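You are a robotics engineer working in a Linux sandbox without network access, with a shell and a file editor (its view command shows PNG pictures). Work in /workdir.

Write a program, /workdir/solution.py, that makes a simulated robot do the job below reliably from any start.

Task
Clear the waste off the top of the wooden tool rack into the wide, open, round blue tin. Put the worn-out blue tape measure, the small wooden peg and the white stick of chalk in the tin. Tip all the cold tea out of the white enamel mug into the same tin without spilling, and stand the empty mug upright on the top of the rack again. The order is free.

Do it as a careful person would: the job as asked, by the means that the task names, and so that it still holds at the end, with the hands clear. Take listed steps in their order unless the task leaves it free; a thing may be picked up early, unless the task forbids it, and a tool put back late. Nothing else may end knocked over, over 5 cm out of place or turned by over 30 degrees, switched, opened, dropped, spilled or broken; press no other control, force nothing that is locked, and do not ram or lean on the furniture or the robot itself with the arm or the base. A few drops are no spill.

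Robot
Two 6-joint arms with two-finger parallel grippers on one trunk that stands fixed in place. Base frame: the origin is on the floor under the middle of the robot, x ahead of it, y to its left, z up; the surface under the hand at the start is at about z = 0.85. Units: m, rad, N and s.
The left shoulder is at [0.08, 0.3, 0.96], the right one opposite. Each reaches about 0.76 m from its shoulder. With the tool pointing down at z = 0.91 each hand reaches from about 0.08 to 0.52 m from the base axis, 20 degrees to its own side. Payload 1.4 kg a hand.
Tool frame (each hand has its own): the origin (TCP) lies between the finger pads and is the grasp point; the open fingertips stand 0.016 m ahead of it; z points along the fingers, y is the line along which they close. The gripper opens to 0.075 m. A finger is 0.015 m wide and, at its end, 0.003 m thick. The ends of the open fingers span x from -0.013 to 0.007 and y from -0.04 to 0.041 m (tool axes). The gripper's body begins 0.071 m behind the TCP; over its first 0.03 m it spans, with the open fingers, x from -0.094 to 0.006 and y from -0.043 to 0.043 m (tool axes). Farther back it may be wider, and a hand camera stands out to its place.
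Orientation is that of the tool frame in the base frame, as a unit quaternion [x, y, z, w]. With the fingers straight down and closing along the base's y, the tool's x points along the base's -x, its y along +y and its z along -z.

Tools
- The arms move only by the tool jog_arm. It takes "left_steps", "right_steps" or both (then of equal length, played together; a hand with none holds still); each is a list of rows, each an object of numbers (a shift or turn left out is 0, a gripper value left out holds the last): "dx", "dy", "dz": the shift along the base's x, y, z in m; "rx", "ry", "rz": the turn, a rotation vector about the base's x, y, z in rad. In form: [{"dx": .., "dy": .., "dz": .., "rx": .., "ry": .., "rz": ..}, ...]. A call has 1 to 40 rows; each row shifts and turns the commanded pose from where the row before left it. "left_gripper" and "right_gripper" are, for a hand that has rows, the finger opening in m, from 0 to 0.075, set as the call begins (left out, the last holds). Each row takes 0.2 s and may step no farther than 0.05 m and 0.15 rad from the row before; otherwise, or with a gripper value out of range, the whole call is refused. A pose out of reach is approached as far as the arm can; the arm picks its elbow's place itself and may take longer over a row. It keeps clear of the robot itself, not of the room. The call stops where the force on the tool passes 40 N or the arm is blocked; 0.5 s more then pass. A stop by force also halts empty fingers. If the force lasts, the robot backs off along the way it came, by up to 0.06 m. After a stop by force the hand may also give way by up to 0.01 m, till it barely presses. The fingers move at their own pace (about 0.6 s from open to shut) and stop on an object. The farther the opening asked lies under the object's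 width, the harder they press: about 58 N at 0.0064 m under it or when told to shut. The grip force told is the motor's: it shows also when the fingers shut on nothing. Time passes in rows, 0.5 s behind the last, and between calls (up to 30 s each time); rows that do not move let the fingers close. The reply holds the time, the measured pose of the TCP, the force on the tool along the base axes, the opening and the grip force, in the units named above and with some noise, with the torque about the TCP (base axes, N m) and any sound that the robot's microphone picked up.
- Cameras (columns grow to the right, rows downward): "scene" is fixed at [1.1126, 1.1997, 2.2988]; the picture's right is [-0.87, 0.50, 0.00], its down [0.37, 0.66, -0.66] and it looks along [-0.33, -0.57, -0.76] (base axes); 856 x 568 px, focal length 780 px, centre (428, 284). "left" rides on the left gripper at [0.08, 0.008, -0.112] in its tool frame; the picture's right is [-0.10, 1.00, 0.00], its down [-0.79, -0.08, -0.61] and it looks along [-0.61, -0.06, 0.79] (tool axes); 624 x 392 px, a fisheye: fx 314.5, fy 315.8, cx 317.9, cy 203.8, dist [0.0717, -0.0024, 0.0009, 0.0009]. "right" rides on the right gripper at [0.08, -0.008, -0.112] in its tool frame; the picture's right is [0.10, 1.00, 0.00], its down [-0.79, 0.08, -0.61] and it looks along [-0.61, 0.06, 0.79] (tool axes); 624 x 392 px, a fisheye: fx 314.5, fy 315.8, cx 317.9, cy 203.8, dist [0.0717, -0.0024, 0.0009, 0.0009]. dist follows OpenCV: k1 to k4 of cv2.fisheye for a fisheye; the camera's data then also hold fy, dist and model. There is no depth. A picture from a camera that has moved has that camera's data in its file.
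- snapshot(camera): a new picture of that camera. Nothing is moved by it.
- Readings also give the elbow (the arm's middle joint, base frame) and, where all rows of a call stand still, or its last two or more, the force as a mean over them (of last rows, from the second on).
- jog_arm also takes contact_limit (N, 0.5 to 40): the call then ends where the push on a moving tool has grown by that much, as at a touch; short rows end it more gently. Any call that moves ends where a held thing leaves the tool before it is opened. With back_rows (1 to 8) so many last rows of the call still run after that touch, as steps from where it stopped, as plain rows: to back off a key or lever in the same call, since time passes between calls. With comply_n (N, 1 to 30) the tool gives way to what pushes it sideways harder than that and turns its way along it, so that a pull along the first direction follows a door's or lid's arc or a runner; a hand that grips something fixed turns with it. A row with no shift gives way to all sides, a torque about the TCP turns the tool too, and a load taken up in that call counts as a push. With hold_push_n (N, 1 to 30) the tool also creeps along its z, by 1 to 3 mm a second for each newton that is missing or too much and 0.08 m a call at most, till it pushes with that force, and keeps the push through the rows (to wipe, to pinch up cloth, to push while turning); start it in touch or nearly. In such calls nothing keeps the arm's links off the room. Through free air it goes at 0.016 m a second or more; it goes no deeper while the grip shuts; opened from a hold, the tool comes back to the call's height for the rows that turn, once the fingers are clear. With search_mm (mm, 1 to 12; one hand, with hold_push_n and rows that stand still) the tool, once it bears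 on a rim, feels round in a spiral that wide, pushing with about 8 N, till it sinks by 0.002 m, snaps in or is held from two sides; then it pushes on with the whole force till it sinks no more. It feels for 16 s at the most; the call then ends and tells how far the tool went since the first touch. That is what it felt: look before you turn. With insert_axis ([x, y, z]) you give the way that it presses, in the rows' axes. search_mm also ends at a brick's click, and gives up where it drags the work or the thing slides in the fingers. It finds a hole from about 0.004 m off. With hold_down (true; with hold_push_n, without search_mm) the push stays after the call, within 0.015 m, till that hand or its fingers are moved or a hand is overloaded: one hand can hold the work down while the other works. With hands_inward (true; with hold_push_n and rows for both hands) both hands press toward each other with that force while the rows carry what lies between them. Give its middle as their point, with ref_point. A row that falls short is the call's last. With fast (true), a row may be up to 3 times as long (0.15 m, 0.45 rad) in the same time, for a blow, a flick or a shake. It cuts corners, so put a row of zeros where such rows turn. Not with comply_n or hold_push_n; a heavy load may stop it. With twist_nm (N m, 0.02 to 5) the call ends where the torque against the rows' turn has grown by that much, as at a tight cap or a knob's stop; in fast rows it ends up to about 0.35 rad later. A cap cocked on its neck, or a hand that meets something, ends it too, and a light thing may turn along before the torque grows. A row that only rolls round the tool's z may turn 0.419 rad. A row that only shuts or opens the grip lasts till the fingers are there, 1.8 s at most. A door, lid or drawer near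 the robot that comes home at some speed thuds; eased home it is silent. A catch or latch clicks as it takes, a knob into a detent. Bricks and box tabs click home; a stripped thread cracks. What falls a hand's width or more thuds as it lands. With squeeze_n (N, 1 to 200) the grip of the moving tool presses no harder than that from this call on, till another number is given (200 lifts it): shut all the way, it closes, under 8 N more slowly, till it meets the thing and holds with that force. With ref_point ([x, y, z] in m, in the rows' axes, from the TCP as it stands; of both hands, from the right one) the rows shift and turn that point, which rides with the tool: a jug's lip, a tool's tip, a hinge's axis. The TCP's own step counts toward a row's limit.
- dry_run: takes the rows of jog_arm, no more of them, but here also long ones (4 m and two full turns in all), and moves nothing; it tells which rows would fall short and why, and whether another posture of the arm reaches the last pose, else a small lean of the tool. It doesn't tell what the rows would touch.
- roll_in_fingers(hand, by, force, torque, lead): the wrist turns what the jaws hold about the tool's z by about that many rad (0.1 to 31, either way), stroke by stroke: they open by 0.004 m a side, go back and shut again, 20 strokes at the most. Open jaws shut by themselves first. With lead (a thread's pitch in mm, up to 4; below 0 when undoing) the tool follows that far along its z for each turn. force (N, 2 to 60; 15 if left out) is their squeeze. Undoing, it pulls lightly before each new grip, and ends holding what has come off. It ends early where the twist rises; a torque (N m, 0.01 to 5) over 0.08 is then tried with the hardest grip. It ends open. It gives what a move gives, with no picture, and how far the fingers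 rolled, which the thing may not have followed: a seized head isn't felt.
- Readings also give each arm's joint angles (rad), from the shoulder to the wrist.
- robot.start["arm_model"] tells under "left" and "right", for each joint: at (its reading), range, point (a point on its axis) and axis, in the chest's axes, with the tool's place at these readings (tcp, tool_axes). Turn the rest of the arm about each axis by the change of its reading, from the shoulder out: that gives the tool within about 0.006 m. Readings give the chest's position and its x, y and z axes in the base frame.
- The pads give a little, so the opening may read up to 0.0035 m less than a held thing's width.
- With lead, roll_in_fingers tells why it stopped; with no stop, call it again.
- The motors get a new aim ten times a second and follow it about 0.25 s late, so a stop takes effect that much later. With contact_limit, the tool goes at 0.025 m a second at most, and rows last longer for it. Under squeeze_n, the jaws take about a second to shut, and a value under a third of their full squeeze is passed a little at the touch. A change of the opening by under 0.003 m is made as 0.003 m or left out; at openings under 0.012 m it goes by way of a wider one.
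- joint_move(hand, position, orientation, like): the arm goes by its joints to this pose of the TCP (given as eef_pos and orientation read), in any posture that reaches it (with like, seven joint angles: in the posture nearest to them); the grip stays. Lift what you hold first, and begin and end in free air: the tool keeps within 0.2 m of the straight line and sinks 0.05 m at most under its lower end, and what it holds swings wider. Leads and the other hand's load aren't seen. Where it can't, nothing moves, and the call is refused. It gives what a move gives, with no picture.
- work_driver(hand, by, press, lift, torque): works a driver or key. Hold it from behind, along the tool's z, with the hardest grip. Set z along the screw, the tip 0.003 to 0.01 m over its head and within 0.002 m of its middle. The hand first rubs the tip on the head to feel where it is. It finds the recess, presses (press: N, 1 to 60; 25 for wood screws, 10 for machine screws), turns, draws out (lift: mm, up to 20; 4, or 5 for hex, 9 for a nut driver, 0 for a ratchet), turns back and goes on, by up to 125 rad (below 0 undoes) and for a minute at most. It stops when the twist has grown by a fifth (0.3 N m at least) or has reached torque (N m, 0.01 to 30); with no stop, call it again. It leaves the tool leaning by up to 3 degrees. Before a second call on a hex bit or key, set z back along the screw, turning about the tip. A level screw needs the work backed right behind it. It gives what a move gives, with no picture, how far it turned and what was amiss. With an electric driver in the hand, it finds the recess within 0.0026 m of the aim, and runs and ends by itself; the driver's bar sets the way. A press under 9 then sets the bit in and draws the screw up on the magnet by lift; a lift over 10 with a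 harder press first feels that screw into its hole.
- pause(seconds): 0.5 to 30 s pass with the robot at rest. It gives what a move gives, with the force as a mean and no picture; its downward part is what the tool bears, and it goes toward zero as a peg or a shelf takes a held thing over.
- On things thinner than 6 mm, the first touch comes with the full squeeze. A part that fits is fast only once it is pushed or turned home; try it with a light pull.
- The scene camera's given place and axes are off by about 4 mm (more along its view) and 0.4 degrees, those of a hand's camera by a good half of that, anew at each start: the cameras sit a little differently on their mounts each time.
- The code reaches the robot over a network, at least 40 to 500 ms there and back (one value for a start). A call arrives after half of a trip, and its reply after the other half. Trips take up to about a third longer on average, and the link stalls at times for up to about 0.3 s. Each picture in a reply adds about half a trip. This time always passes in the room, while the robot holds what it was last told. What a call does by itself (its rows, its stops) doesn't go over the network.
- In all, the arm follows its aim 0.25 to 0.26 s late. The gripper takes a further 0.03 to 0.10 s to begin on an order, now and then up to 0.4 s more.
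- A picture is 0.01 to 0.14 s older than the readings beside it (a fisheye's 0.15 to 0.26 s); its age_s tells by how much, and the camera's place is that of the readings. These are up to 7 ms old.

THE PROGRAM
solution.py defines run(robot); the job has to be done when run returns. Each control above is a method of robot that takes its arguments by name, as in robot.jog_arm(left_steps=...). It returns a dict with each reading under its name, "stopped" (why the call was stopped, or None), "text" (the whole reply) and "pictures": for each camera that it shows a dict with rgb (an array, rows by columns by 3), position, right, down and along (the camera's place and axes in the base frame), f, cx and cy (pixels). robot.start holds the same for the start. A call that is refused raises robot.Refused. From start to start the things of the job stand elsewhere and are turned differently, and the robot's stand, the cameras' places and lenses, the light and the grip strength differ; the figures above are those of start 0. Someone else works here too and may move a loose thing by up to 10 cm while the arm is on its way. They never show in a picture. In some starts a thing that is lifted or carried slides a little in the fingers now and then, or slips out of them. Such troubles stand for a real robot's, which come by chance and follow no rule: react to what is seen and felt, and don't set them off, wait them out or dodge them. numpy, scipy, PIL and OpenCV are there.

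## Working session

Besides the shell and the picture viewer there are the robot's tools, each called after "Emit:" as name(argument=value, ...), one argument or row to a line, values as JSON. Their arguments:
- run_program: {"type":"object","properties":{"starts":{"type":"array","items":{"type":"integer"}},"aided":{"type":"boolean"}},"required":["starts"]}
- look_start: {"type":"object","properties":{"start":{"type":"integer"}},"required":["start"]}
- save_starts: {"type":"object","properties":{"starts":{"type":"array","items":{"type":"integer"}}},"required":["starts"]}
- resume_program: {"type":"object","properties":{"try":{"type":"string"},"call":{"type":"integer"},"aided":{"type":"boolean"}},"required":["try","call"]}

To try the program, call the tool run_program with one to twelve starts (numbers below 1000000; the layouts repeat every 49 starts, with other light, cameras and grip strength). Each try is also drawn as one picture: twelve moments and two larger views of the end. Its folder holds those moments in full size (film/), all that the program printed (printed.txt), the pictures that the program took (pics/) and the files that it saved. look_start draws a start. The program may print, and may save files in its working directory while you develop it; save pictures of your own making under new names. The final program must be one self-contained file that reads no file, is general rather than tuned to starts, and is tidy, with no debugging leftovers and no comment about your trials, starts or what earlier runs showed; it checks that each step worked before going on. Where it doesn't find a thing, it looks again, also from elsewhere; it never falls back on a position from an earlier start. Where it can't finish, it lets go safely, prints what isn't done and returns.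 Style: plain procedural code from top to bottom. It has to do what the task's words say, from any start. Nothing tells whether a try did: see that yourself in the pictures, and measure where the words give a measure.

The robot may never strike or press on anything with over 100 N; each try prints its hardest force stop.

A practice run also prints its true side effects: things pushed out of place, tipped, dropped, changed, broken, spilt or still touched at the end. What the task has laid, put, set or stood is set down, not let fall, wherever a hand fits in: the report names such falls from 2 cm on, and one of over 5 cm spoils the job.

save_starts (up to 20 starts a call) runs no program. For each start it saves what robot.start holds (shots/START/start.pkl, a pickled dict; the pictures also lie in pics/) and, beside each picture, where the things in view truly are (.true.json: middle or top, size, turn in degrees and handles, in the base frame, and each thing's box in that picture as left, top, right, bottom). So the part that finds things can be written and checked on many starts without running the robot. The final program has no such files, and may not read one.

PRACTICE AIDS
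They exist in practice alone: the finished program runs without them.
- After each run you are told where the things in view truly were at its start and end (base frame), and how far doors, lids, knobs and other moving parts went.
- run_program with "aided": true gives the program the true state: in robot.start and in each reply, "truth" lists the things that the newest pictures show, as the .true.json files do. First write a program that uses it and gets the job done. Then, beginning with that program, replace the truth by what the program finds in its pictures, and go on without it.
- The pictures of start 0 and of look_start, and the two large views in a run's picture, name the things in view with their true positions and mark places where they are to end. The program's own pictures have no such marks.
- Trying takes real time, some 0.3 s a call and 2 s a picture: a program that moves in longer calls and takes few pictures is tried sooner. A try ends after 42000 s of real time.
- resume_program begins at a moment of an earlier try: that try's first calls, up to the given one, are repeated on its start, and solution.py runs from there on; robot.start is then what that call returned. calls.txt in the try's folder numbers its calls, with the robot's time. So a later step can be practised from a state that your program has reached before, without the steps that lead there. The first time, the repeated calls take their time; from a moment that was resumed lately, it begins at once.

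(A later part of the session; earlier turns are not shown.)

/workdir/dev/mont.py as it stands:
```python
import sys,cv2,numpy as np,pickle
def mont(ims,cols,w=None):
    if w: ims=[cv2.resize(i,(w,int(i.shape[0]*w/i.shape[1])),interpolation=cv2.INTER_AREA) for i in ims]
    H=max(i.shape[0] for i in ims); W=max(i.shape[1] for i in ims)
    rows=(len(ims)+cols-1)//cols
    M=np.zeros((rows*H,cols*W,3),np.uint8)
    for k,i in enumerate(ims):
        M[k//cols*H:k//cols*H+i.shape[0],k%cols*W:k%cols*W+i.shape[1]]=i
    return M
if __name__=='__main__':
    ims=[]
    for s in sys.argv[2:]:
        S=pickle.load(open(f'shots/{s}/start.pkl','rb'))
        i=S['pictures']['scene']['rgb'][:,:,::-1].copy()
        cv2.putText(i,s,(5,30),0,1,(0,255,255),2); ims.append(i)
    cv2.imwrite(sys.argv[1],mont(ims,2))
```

```bash
cd /workdir; cat > dev/kin.py <<'E'
import numpy as np
from scipy.spatial.transform import Rotation as Rot
BASE={'left':np.array([.06,.3,.96]),'right':np.array([.06,-.3,.96])}
L1=.264; L2=np.hypot(.245,.06); A2=np.arctan2(.06,.245); L3=.074; TZ=.1663; TX=.044
LO=np.array([-2.5,-1.536,-1.536,-1.536,-1.536,-2.06]); HI=np.array([2.5,2.06,1.483,1.536,1.536,2.06])
def rz(a):
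    c,s=np.cos(a),np.sin(a); o=np.zeros_like(c); 
    return np.stack([c,-s,o,s,c,o,o,o,o+1],-1).reshape(np.shape(a)+(3,3))
def ry(a):
    c,s=np.cos(a),np.sin(a); o=np.zeros_like(c); 
    return np.stack([c,o,s,o,o+1,o,-s,o,c],-1).reshape(np.shape(a)+(3,3))
def rx(a):
    c,s=np.cos(a),np.sin(a); o=np.zeros_like(c); 
    return np.stack([o+1,o,o,o,c,-s,o,s,c],-1).reshape(np.shape(a)+(3,3))
R0=np.array([[0,0,1.],[0,1,0],[-1,0,0]])
def fk(h,q):
    q=np.asarray(q,float)
    R1=rz(q[...,0]); R2=R1@ry(q[...,1]); R3=R2@ry(q[...,2]); R4=R3@ry(q[...,3]); R5=R4@rz(q[...,4]); R=R5@rx(q[...,5])@R0
    s=BASE[h]+R1@[.02,0,0]; e=s+R2@[0,0,L1]; w=e+R3@[.245,0,.06]; c=w+R4@[L3,0,0]
    return c+R@[TX,0,TZ],R,(s,e,w,c,R4)
def ik(h,p,R):
    c=p-R@[TX,0,TZ]-BASE[h]
    q1=np.arctan2(c[...,1],c[...,0]); r=np.hypot(c[...,0],c[...,1])-.02
    M=rz(-q1)@R@R0.T
    q5=np.arcsin(np.clip(M[...,1,0],-1,1)); pit=np.arctan2(-M[...,2,0],M[...,0,0]); q6=np.arctan2(-M[...,1,2],M[...,1,1])
    x=r-L3*np.cos(pit); z=c[...,2]+L3*np.sin(pit); d=np.hypot(x,z)
    a=np.arccos(np.clip((L1**2+d**2-L2**2)/(2*L1*d),-1,1)); b=np.arccos(np.clip((d**2-L1**2-L2**2)/(2*L1*L2),-1,1))
    q2=np.arctan2(x,z)-a; q3=b-np.pi/2+A2; q4=pit-q2-q3
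    q=np.stack([q1,q2,q3,q4,q5,q6],-1)
    return q,np.minimum(q-LO,HI-q).min(-1),L1+L2-d
def own(h,j):
    s=-1 if h=='left' else 1
    return np.array([s*j[0],j[1],j[3]-np.pi/2,j[4],s*(j[5]-np.pi/2),s*j[6]])
if __name__=='__main__':
    import pickle
    np.set_printoptions(precision=4,suppress=True,linewidth=200)
    for r in pickle.load(open('runs/004_start0/log.pkl','rb'))[::4]+[pickle.load(open('shots/4/start.pkl','rb'))]:
        if 'left_eef_pos' not in r: continue
        for h in ('left','right'):
            p=np.array(r[h+'_eef_pos']); R=Rot.from_quat(r[h+'_orientation']).as_matrix()
            q=ik(h,p,R)[0]; print(h,q,own(h,r[h+'_joint angles'])-q, fk(h,q)[0]-p)
E
python3 dev/kin.py; python3 - <<'E'
import cv2,sys
sys.path.insert(0,'/workdir/dev')
from mont import mont
cv2.imwrite('/workdir/dev/m1.png',mont([cv2.imread('/workdir/runs/004_start0/pics/'+f) for f in ('014_scene.png','015_left.png')],2))
E
```

```text
left [ 0.0048  0.4647  0.0564  1.0437 -0.008   0.0048] [ 0.0002  0.0013 -0.0002  0.0003  0.0148  0.0002] [0. 0. 0.]
right [ 0.0062  0.4682  0.0565  1.0441  0.006  -0.0018] [ 0.0008 -0.0002  0.0007 -0.0001 -0.0108 -0.0012] [ 0.  0. -0.]
left [ 0.0059  0.4285 -0.3897  1.528  -0.008   0.0059] [-0.0009  0.0005  0.0009  0.001   0.0148 -0.0009] [0. 0. 0.]
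right [ 0.0069  0.4387 -0.406   1.5321  0.008  -0.0031] [ 0.0001 -0.0007  0.0032 -0.0011 -0.0148  0.0001] [ 0.  0. -0.]
left [ 0.0102  0.4276 -0.3982  1.5315 -0.0081  0.0101] [-0.0002  0.0004 -0.0016  0.0005  0.0149 -0.0011] [ 0.  0. -0.]
right [ 0.0069  0.4387 -0.406   1.5321  0.008  -0.0031] [ 0.0001 -0.0007  0.0032 -0.0011 -0.0148  0.0001] [ 0.  0. -0.]
left [ 0.0243  0.4275 -0.3982  1.5315 -0.0042  0.0202] [-0.0003  0.0005 -0.0016  0.0005  0.011   0.0008] [-0. -0. -0.]
right [ 0.0069  0.4369 -0.4038  1.5317  0.008  -0.0031] [ 0.0001  0.0011 -0.0009  0.0003 -0.0148  0.0001] [ 0. -0.  0.]
left [ 0.0209  0.5542 -0.5653  1.0645 -0.0157  0.0229] [ 0.0001 -0.0022  0.0035 -0.0035  0.0315  0.0001] [0. 0. 0.]
right [ 0.0074  0.5658 -0.5785  1.078   0.0052 -0.0036] [-0.0004 -0.0018  0.0047 -0.003  -0.009   0.0016] [0. 0. 0.]
left [-0.0042  0.468   0.0542  1.0526  0.004   0.0037] [-0.0008  0.      0.002  -0.0016 -0.0092  0.0013] [0. 0. 0.]
right [-0.6416  0.4939  0.0072  1.0601 -0.0128 -0.6396] [-0.0004 -0.0019  0.002  -0.0011  0.025   0.0006] [ 0. -0.  0.]
```

View /workdir/dev/m1.png

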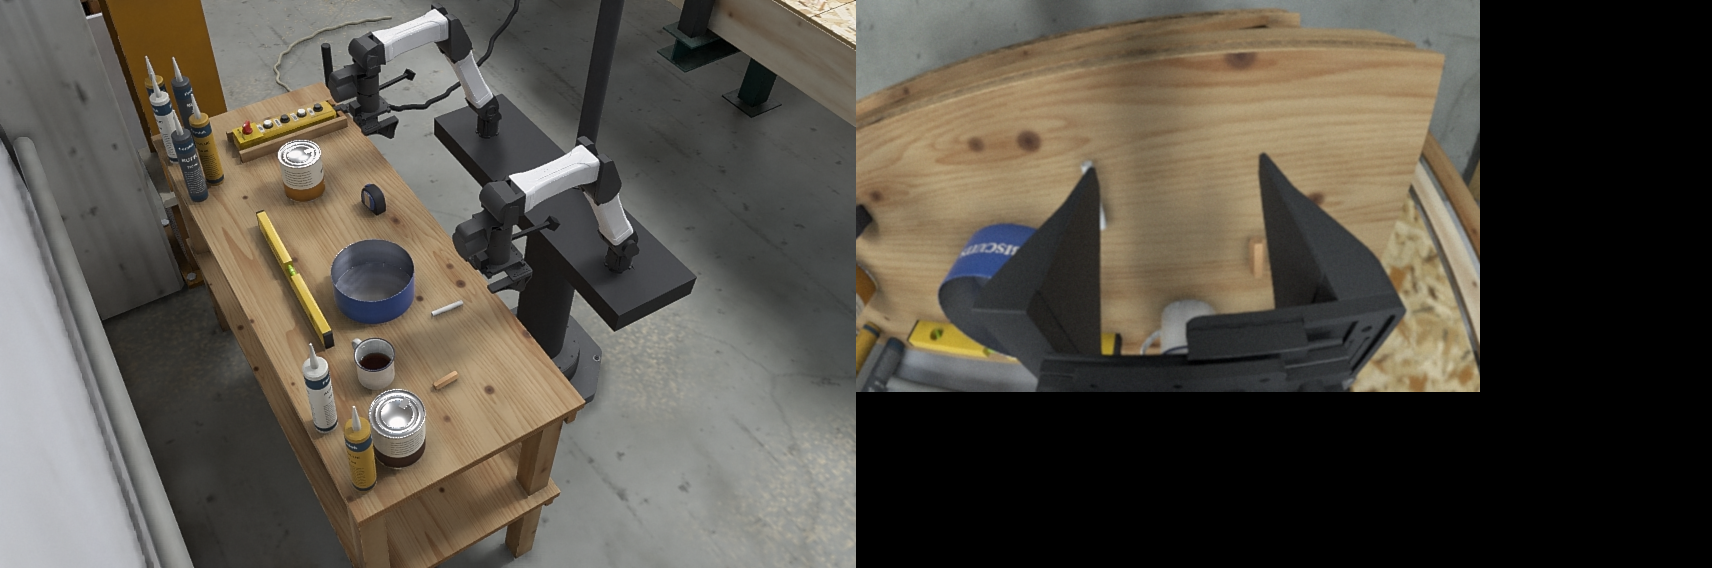

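```bash
cd /workdir; sed -i 's/s\*(j\[5\]-np.pi\/2)/-s*(j[5]-np.pi\/2)/' dev/kin.py; sed '/^if __name__/,$d' dev/kin.py > dev/kin_lib.py; cat > dev/probe2.py <<'E'
import pickle
np.set_printoptions(precision=4,suppress=True,linewidth=200)
def pose(r,h): return np.array(r[h+'_eef_pos']),Rot.from_quat(r[h+'_orientation']).as_matrix()
def tool(head,tilt,roll): return rz(np.radians(head))@ry(np.radians(90.-tilt))@rx(np.radians(roll*1.))@R0
def goq(robot,r,h,q1,grip=None):
    q0=ik(h,*pose(r,h))[0]
    for n in range(2,41):
        P,R,_=fk(h,q0+np.linspace(0,1,n+1)[:,None]*(q1-q0))
        d=np.diff(P,axis=0); w=Rot.from_matrix(R[1:]@R[:-1].transpose(0,2,1)).as_rotvec()
        if np.linalg.norm(d,axis=1).max()<.035 and np.linalg.norm(w,axis=1).max()<.13: break
    rows=[dict(zip(('dx','dy','dz','rx','ry','rz'),map(float,np.r_[a,b]))) for a,b in zip(d,w)]
    kw={h+'_steps':rows+[{}]*min(2,40-len(rows))}
    if grip is not None: kw[h+'_gripper']=grip
    r=robot.jog_arm(**kw)
    p,Rm=pose(r,h)
    print(h,n,r['stopped'],'err',p-P[-1],np.degrees(Rot.from_matrix(Rm@R[-1].T).as_rotvec()),r[h+'_force'],[l for l in r['text'].split('\n') if 'reach' in l])
    return r
def run(robot):
    r=robot.start; log=[]
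    r=robot.jog_arm(left_steps=[dict(dz=.03)]*4,right_steps=[dict(dz=.03)]*4)
    for h,s in(('left',1),('right',-1)):
        r=goq(robot,r,h,ik(h,np.array([.27,.42*s,1.1]),tool(30*s,30,0))[0],0.0)
    log.append(('scene',r,robot.snapshot(camera='scene')['pictures']['scene']))
    rng=np.random.default_rng(1)
    for h,s in(('left',1),('right',-1)):
        k=0
        while k<16:
            p=np.array([rng.uniform(.38,.66),s*rng.uniform(-.05,.35),rng.uniform(1.03,1.15)])
            head=np.degrees(np.arctan2(p[1]-.3*s,p[0]-.06))
            q,m,e=ik(h,p,tool(head+rng.uniform(-15,15),rng.uniform(0,60),rng.choice([0,0,1])*rng.uniform(-100,100)))
            if m<.05 or e<.01: continue
            k+=1
            r=goq(robot,r,h,q,[0.,.075,.04][k%3])
            log.append((h,r,robot.snapshot(camera=h)['pictures'][h]))
            if k%4==0: log.append(('scene',r,robot.snapshot(camera='scene')['pictures']['scene']))
        r=goq(robot,r,h,ik(h,np.array([.27,.42*s,1.1]),tool(30*s,30,0))[0],0.0)
    pickle.dump(log,open('log.pkl','wb'))
E
cat dev/kin_lib.py dev/probe2.py > solution.py
```

```text
(no output)
```

Emit:
run_program(
  starts=[1,3],
)

```text
start 1: the program ran to its end; ended at 102 s after 78 calls; force stops 0; side effects: none; picture: runs/005_start1/film.png
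truly, at the start (base frame, m): tape measure middle [0.582, -0.212, 0.883], turned 121.0 degrees; biscuit tin middle [0.581, -0.012, 0.892], turned 76.0 degrees; chalk stick middle [0.475, 0.173, 0.856], turned -34.0 degrees; beech peg middle [0.461, 0.412, 0.859], turned 83.0 degrees; enamel mug middle [0.654, 0.237, 0.89], turned 120.0 degrees; tool rack top top [0.65, -0.15, 0.85], turned -90.0 degrees; wood stain tin middle [0.62, -0.355, 0.912], turned -90.0 degrees; crane pendant in button middle [0.464, -0.64, 0.909], slid to -0.0 (shut 0.0, open 0.004); crane pendant out button middle [0.516, -0.64, 0.909], slid to -0.0 (shut 0.0, open 0.004); crane pendant middle [0.55, -0.64, 0.875], turned -90.0 degrees; crane pendant down button middle [0.568, -0.64, 0.909], slid to -0.0 (shut 0.0, open 0.004); wood stain tin middle [0.77, 0.42, 0.912], turned -60.0 degrees; crane pendant up button middle [0.62, -0.64, 0.909], slid to -0.0 (shut 0.0, open 0.004); spirit level middle [0.78, -0.1, 0.876], turned 88.0 degrees; crane pendant stop switch middle [0.682, -0.64, 0.915], turned to 0.0 degrees (shut 0.0, open 90.0)
truly, at the end (base frame, m): tape measure middle [0.582, -0.212, 0.883], turned 121.0 degrees; biscuit tin middle [0.581, -0.012, 0.892], turned 76.0 degrees; chalk stick middle [0.475, 0.173, 0.856], turned -34.0 degrees; beech peg middle [0.461, 0.412, 0.859], turned 83.0 degrees; enamel mug middle [0.654, 0.237, 0.89], turned 120.0 degrees; tool rack top top [0.65, -0.15, 0.85], turned -90.0 degrees; crane pendant in button middle [0.464, -0.64, 0.909], slid to -0.0 (shut 0.0, open 0.004); crane pendant out button middle [0.516, -0.64, 0.909], slid to -0.0 (shut 0.0, open 0.004); wood stain tin middle [0.62, -0.355, 0.912], turned -90.0 degrees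; crane pendant down button middle [0.568, -0.64, 0.909], slid to -0.0 (shut 0.0, open 0.004); crane pendant middle [0.55, -0.64, 0.875], turned -90.0 degrees
truly, parts that move: crane pendant in button slides from 0 (shut) to 4 (open) mm: -0 at the start, -0 to -0 on the way, -0 at the end; crane pendant out button slides from 0 (shut) to 4 (open) mm: -0 at the start, -0 to -0 on the way, -0 at the end; crane pendant down button slides from 0 (shut) to 4 (open) mm: -0 at the start, -0 to -0 on the way, -0 at the end; crane pendant up button slides from 0 (shut) to 4 (open) mm: -0 at the start, -0 to -0 on the way, -0 at the end; crane pendant stop switch turns from 0 (shut) to 90 (open) degrees: 0 at the start, 0 to 0 on the way, 0 at the end
 [3.3, -1.3, 3.5] []
left 9 None err [-0.0018  0.0002  0.0085] [-0.2608 -0.489   0.1012] [-2.8, 0.4, -2.2] []
left 10 None err [ 0.0037 -0.0012 -0.007 ] [-0.7408 -0.4598 -0.4601] [1.7, 1.4, 1.1] []
left 6 None err [-0.0054  0.0015  0.0039] [0.281  0.1919 0.5794] [-3.4, 2.1, -0.9] []
left 5 None err [ 0.0035 -0.0012 -0.0032] [ 0.4047  0.4684 -0.3645] [0.8, 0.1, 1.2] []
left 6 None err [-0.0051  0.0023  0.0008] [-0.2578  0.1873  0.7207] [-7.3, 2.7, -3.0] []
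left 6 None err [ 0.0075 -0.0052  0.002 ] [ 0.2864 -1.4416 -1.2438] [3.6, -0.9, 2.6] []
left 7 None err [-0.0033  0.0047 -0.0002] [-0.3179 -0.0423  1.056 ] [-3.0, 2.4, -4.0] []
left 11 None err [-0.0004 -0.0023 -0.0022] [ 0.8005  0.6264 -0.1919] [3.2, -2.5, 3.0] []
left 13 None err [-0.0021  0.0009  0.0031] [-0.9859  0.4051  0.073 ] [-3.8, 2.3, -3.2] []
left 13 None err [ 0.003  -0.0015 -0.0052] [ 0.8091  0.9072 -0.5682] [3.5, -1.2, 1.7] []
left 14 None err [0.0014 0.0011 0.0043] [-0.4946 -1.4852  0.1224] [0.9, -0.6, 1.8] []
right 11 None err [-0.0024 -0.0004  0.0009] [ 0.5969 -0.2301  0.4349] [1.0, 0.1, 1.9] []
right 7 None err [0.005  0.0022 0.0009] [-0.0568  0.598  -0.1547] [2.8, 0.7, 1.8] []
right 6 None err [-0.0013 -0.0043  0.0037] [ 0.0222 -1.3818 -0.9566] [-5.5, -1.2, -4.8] []
right 10 None err [ 0.0007  0.0021 -0.0019] [-0.0331 -0.1607  0.2408] [-2.5, -0.9, -1.4] []
right 11 None err [-0.0024 -0.0008  0.0027] [-0.3843  0.3314 -0.866 ] [-1.4, -0.5, 0.4] []
right 5 None err [ 0.0028 -0.0006 -0.0071] [0.1475 0.9575 0.7406] [4.9, 1.4, 2.1] []
right 9 None err [ 0.0009 -0.0001  0.0056] [-0.5472 -1.2176 -0.3858] [0.3, -0.8, -0.2] []
right 4 None err [-0.0031  0.003  -0.0094] [0.1881 1.6329 0.3567] [3.8, 1.3, 3.1] []
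right 5 None err [ 0.0029 -0.004   0.0013] [ 0.2076  0.5053 -1.243 ] [4.9, 1.7, 2.0] []
right 7 None err [-0.0006  0.0034 -0.0015] [ 0.0754 -0.298   1.5126] [-0.4, 0.7, -3.1] []
right 6 None err [-0.0004 -0.0027  0.0039] [ 0.2468 -0.0466 -0.7652] [2.5, 1.9, 1.8] []
right 5 None err [-0.002   0.0004  0.0043] [ 0.9325 -0.3617  0.5544] [-3.3, -4.6, -4.5] []
right 16 None err [ 0.001   0.0011 -0.0034] [-0.2339  1.0132  0.4069] [4.3, -0.1, 2.3] []
right 10 None err [0.0003 0.0005 0.0034] [ 1.3074 -0.3184  0.4636] [-2.6, -1.5, -1.9] []
right 8 None err [-0.0011 -0.0002 -0.0004] [-0.7802  0.171  -0.147 ] [-5.7, 0.1, -3.2] []
right 8 None err [ 0.0037 -0.0032 -0.0035] [-0.4921  0.3885  0.1038] [4.6, 0.3, 2.6] []
right 13 None err [0.0005 0.0046 0.0011] [ 1.2028 -0.5211  0.4938] [1.9, -0.2, 0.1] []

start 3: the program ran to its end; ended at 113 s after 78 calls; force stops 0; side effects: none; picture: runs/005_start3/film.png
truly, at the start (base frame, m): tape measure middle [0.574, -0.272, 0.883], turned -113.0 degrees; biscuit tin middle [0.652, -0.068, 0.892], turned -95.0 degrees; chalk stick middle [0.551, 0.127, 0.856], turned 36.0 degrees; beech peg middle [0.576, 0.34, 0.859], turned 69.0 degrees; enamel mug middle [0.683, 0.157, 0.89], turned 9.0 degrees; tool rack top top [0.7, -0.15, 0.85], turned -90.0 degrees; wood stain tin middle [0.641, -0.44, 0.912], turned -90.0 degrees; crane pendant in button middle [0.514, -0.64, 0.909], slid to -0.0 (shut 0.0, open 0.004); crane pendant out button middle [0.566, -0.64, 0.909], slid to -0.0 (shut 0.0, open 0.004); crane pendant middle [0.6, -0.64, 0.875], turned -90.0 degrees; crane pendant down button middle [0.618, -0.64, 0.909], slid to -0.0 (shut 0.0, open 0.004); wood screw box middle [0.53, -0.1, 0.525],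 turned -91.0 degrees; crane pendant up button middle [0.67, -0.64, 0.909], slid to -0.0 (shut 0.0, open 0.004); wood stain tin middle [0.82, 0.42, 0.912], turned -60.0 degrees
truly, at the end (base frame, m): tape measure middle [0.574, -0.272, 0.883], turned -113.0 degrees; biscuit tin middle [0.652, -0.068, 0.892], turned -95.0 degrees; chalk stick middle [0.551, 0.127, 0.856], turned 36.0 degrees; beech peg middle [0.576, 0.34, 0.859], turned 69.0 degrees; enamel mug middle [0.683, 0.157, 0.89], turned 9.0 degrees; tool rack top top [0.7, -0.15, 0.85], turned -90.0 degrees; crane pendant in button middle [0.514, -0.64, 0.909], slid to -0.0 (shut 0.0, open 0.004); crane pendant out button middle [0.566, -0.64, 0.909], slid to -0.0 (shut 0.0, open 0.004); wood stain tin middle [0.641, -0.44, 0.912], turned -90.0 degrees
truly, parts that move: crane pendant in button slides from 0 (shut) to 4 (open) mm: -0 at the start, -0 to -0 on the way, -0 at the end; crane pendant out button slides from 0 (shut) to 4 (open) mm: -0 at the start, -0 to -0 on the way, -0 at the end; crane pendant down button slides from 0 (shut) to 4 (open) mm: -0 at the start, -0 to -0 on the way, -0 at the end; crane pendant up button slides from 0 (shut) to 4 (open) mm: -0 at the start, -0 to -0 on the way, -0 at the end; crane pendant stop switch turns from 0 (shut) to 90 (open) degrees: 0 at the start, 0 to 0 on the way, 0 at the end
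3.4] []
left 10 None err [-0.0026  0.0007  0.0076] [-0.8607 -0.7507  0.3358] [-6.4, 0.3, -4.1] []
left 10 None err [ 0.0049  0.0001 -0.0059] [-0.6168  0.0047 -1.0214] [4.1, -0.2, 2.1] []
left 6 None err [-0.0076  0.0001  0.0031] [-0.0799 -0.0473  0.7672] [-3.9, 2.5, -2.2] []
left 5 None err [ 0.0034 -0.0007 -0.0036] [ 0.4772  0.7191 -0.4668] [1.8, -1.2, 0.2] []
left 6 None err [-0.0036  0.0019  0.0052] [-0.503  -0.3353  0.6477] [-6.2, 0.8, -3.6] []
left 6 None err [ 0.0083 -0.0044 -0.0016] [ 0.0099 -0.425  -1.0036] [4.8, -0.6, 2.6] []
left 7 None err [-0.0039  0.0021  0.0023] [-0.8097 -0.6752  0.9427] [-3.1, 1.9, -3.3] []
left 11 None err [ 0.0004  0.001  -0.0042] [ 1.0493  0.2116 -0.9176] [2.9, -0.7, 3.4] []
left 13 None err [-0.0019 -0.0001  0.0041] [-1.0329  0.1735  0.4476] [-5.5, 3.8, -4.0] []
left 13 None err [ 0.002  -0.0011 -0.0079] [ 0.7315  1.036  -0.5079] [4.0, -2.1, 0.8] []
left 14 None err [0.0029 0.0011 0.0068] [-0.6455 -1.0059 -0.2535] [1.7, 1.2, 2.5] []
right 11 None err [-0.0038 -0.0025  0.0002] [-0.1378  0.3185  0.1596] [-2.1, -1.5, -2.6] []
right 7 None err [0.004  0.0041 0.0001] [ 0.5324 -0.3675  0.0892] [3.6, 1.0, 2.0] []
right 6 None err [-0.0028 -0.0052  0.0036] [-0.2543 -0.5071 -0.5786] [-4.5, -1.9, -3.1] []
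right 10 None err [ 0.0017  0.0008 -0.0004] [ 0.2521 -0.7671 -0.0244] [-1.3, -1.5, -0.1] []
right 11 None err [-0.0048  0.0004  0.0034] [-0.6759  0.439  -0.6374] [-2.2, 0.4, 0.9] []
right 5 None err [ 0.0074  0.0011 -0.008 ] [-0.0542  0.5185  0.596 ] [3.5, 0.3, 1.7] []
right 9 None err [-0.0023 -0.0023  0.004 ] [-0.6189 -0.2494 -0.3247] [-4.5, -2.6, -3.8] []
right 4 None err [ 0.0007  0.0046 -0.0042] [0.1881 1.1196 0.464 ] [2.5, 1.0, 1.2] []
right 5 None err [ 0.0003 -0.0035 -0.0006] [ 0.5447  0.0263 -1.0174] [4.0, 2.4, 1.9] []
right 7 None err [ 0.0005  0.0043 -0.002 ] [-0.3411 -0.0602  1.2724] [0.7, 0.7, -2.5] []
right 6 None err [-0.0007 -0.0039  0.0031] [ 0.645   0.1667 -1.2361] [2.4, 1.2, 1.1] []
right 5 None err [-0.0033 -0.0011  0.0042] [0.9011 0.0235 0.7198] [-2.9, -3.7, -4.2] []
right 16 None err [ 0.0023  0.0012 -0.0036] [-0.749   0.9165  0.706 ] [3.9, 0.8, 1.7] []
right 10 None err [-0.0017  0.0009  0.0039] [ 1.1476 -0.1971 -0.0943] [-3.8, -3.7, -2.8] []
right 8 None err [ 0.0006 -0.     -0.0016] [-0.3733  0.0534  0.0904] [-8.3, 1.0, -5.7] []
right 8 None err [ 0.0017 -0.0018 -0.0022] [-0.5568  0.2949  0.2999] [1.7, -0.2, 0.8] []
right 13 None err [ 0.0006  0.0021 -0.0008] [ 1.1463 -0.4529 -0.1629] [1.0, 0.6, -0.8] []
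```

```bash
cd /workdir; ls runs
```

```text
004_start0
005_start1
005_start3
```

```bash
cd /workdir; python3 - <<'E'
import cv2,sys,pickle
sys.path.insert(0,'/workdir/dev')
from mont import mont
L=pickle.load(open('runs/005_start1/log.pkl','rb'))
ims=[p['rgb'][:,:,::-1] for h,r,p in L if h=='left'][:9]+[p['rgb'][:,:,::-1] for h,r,p in L if h=='right'][:3]
cv2.imwrite('/workdir/dev/m1.png',mont(ims,3,560))
E
```

```text
(no output)
```

View /workdir/dev/m1.png

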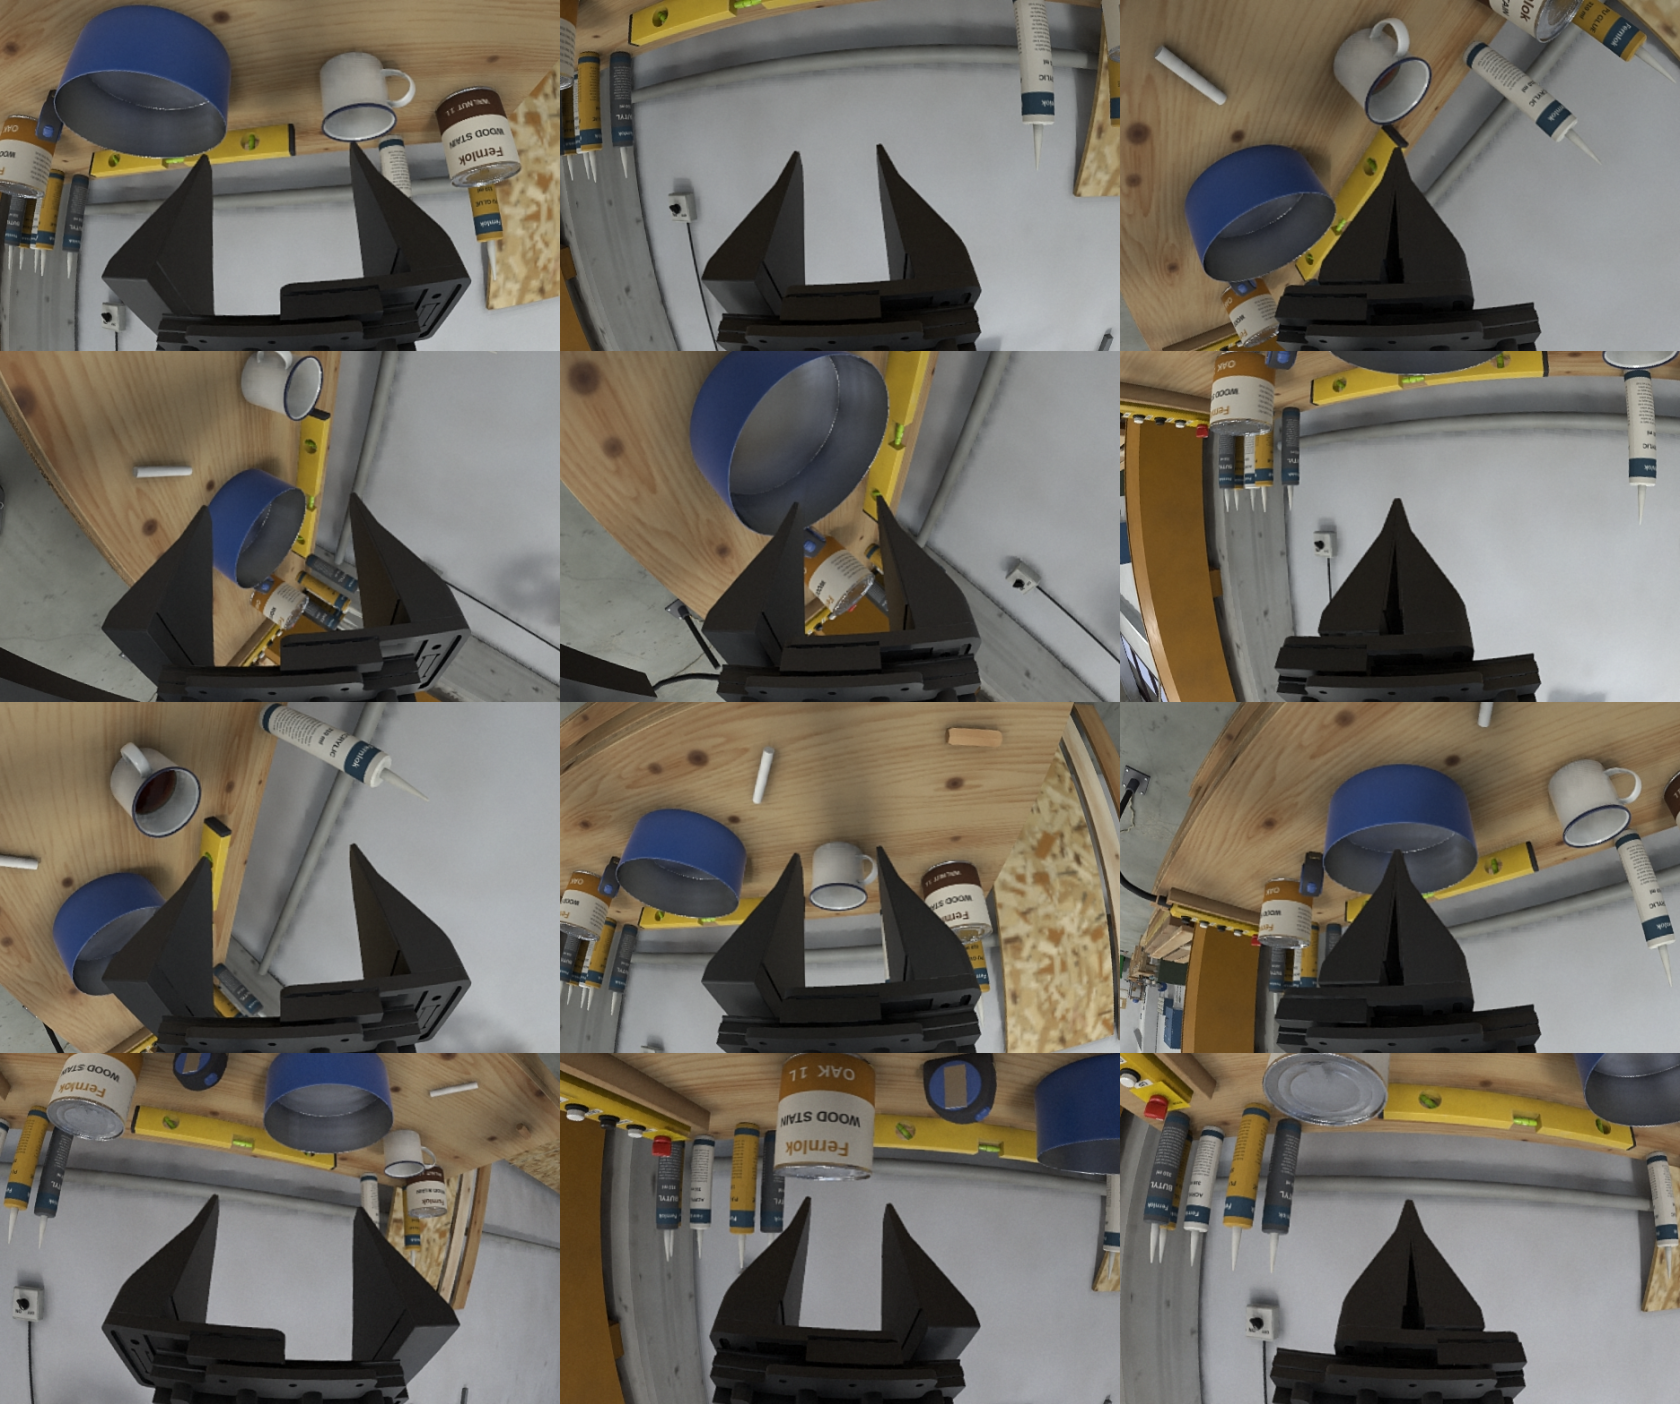

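```bash
cd /workdir; cat > dev/cam.py <<'E'
import numpy as np, cv2
from scipy.spatial.transform import Rotation as Rot
def axes(c): 
    u,_,v=np.linalg.svd(np.array([c['right'],c['down'],c['along']],float)); return u@v
def project(c,P,A=None,pos=None):
    A=axes(c) if A is None else A; pos=c['position'] if pos is None else pos
    X=(P-pos)@A.T
    if 'dist' not in c:
        z=np.maximum(X[...,2],1e-3)
        return np.stack([c['cx']+c['f']*X[...,0]/z,c['cy']+c['f']*X[...,1]/z],-1)
    r=np.hypot(X[...,0],X[...,1])+1e-12; t=np.arctan2(r,X[...,2]); k=c['dist']; t2=t*t
    d=t*(1+t2*(k[0]+t2*(k[1]+t2*(k[2]+t2*k[3]))))/r
    return np.stack([c['cx']+c['f']*X[...,0]*d,c['cy']+c['fy']*X[...,1]*d],-1)
def sample(im,uv,border=0):
    uv=uv.astype(np.float32)
    return cv2.remap(im,uv[...,0],uv[...,1],cv2.INTER_LINEAR,borderValue=border)
def grid(res,z=.85,x=(.3,1.),y=(-.8,.65)):
    X,Y=np.meshgrid(np.arange(*x,res),np.arange(*y,res),indexing='ij')
    return np.stack([X,Y,X*0+z],-1)
E
python3 - <<'E'
import cv2,sys,pickle
sys.path.insert(0,'/workdir/dev')
from mont import mont
from cam import *
L=pickle.load(open('runs/005_start1/log.pkl','rb'))
G=grid(.002)
H=[p for h,r,p in L if h=='left']
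ims=[sample(p['rgb'][:,:,::-1].copy(),project(p,G)) for p in [L[0][2],H[7],H[2]]]
L=pickle.load(open('runs/005_start3/log.pkl','rb'))
H=[p for h,r,p in L if h=='left']
ims2=[sample(p['rgb'][:,:,::-1].copy(),project(p,G)) for p in [L[0][2],H[7],H[2]]]
cv2.imwrite('/workdir/dev/m1.png',mont([i for a in zip(ims,ims2) for i in a],2))
E
```

```text
(no output)
```

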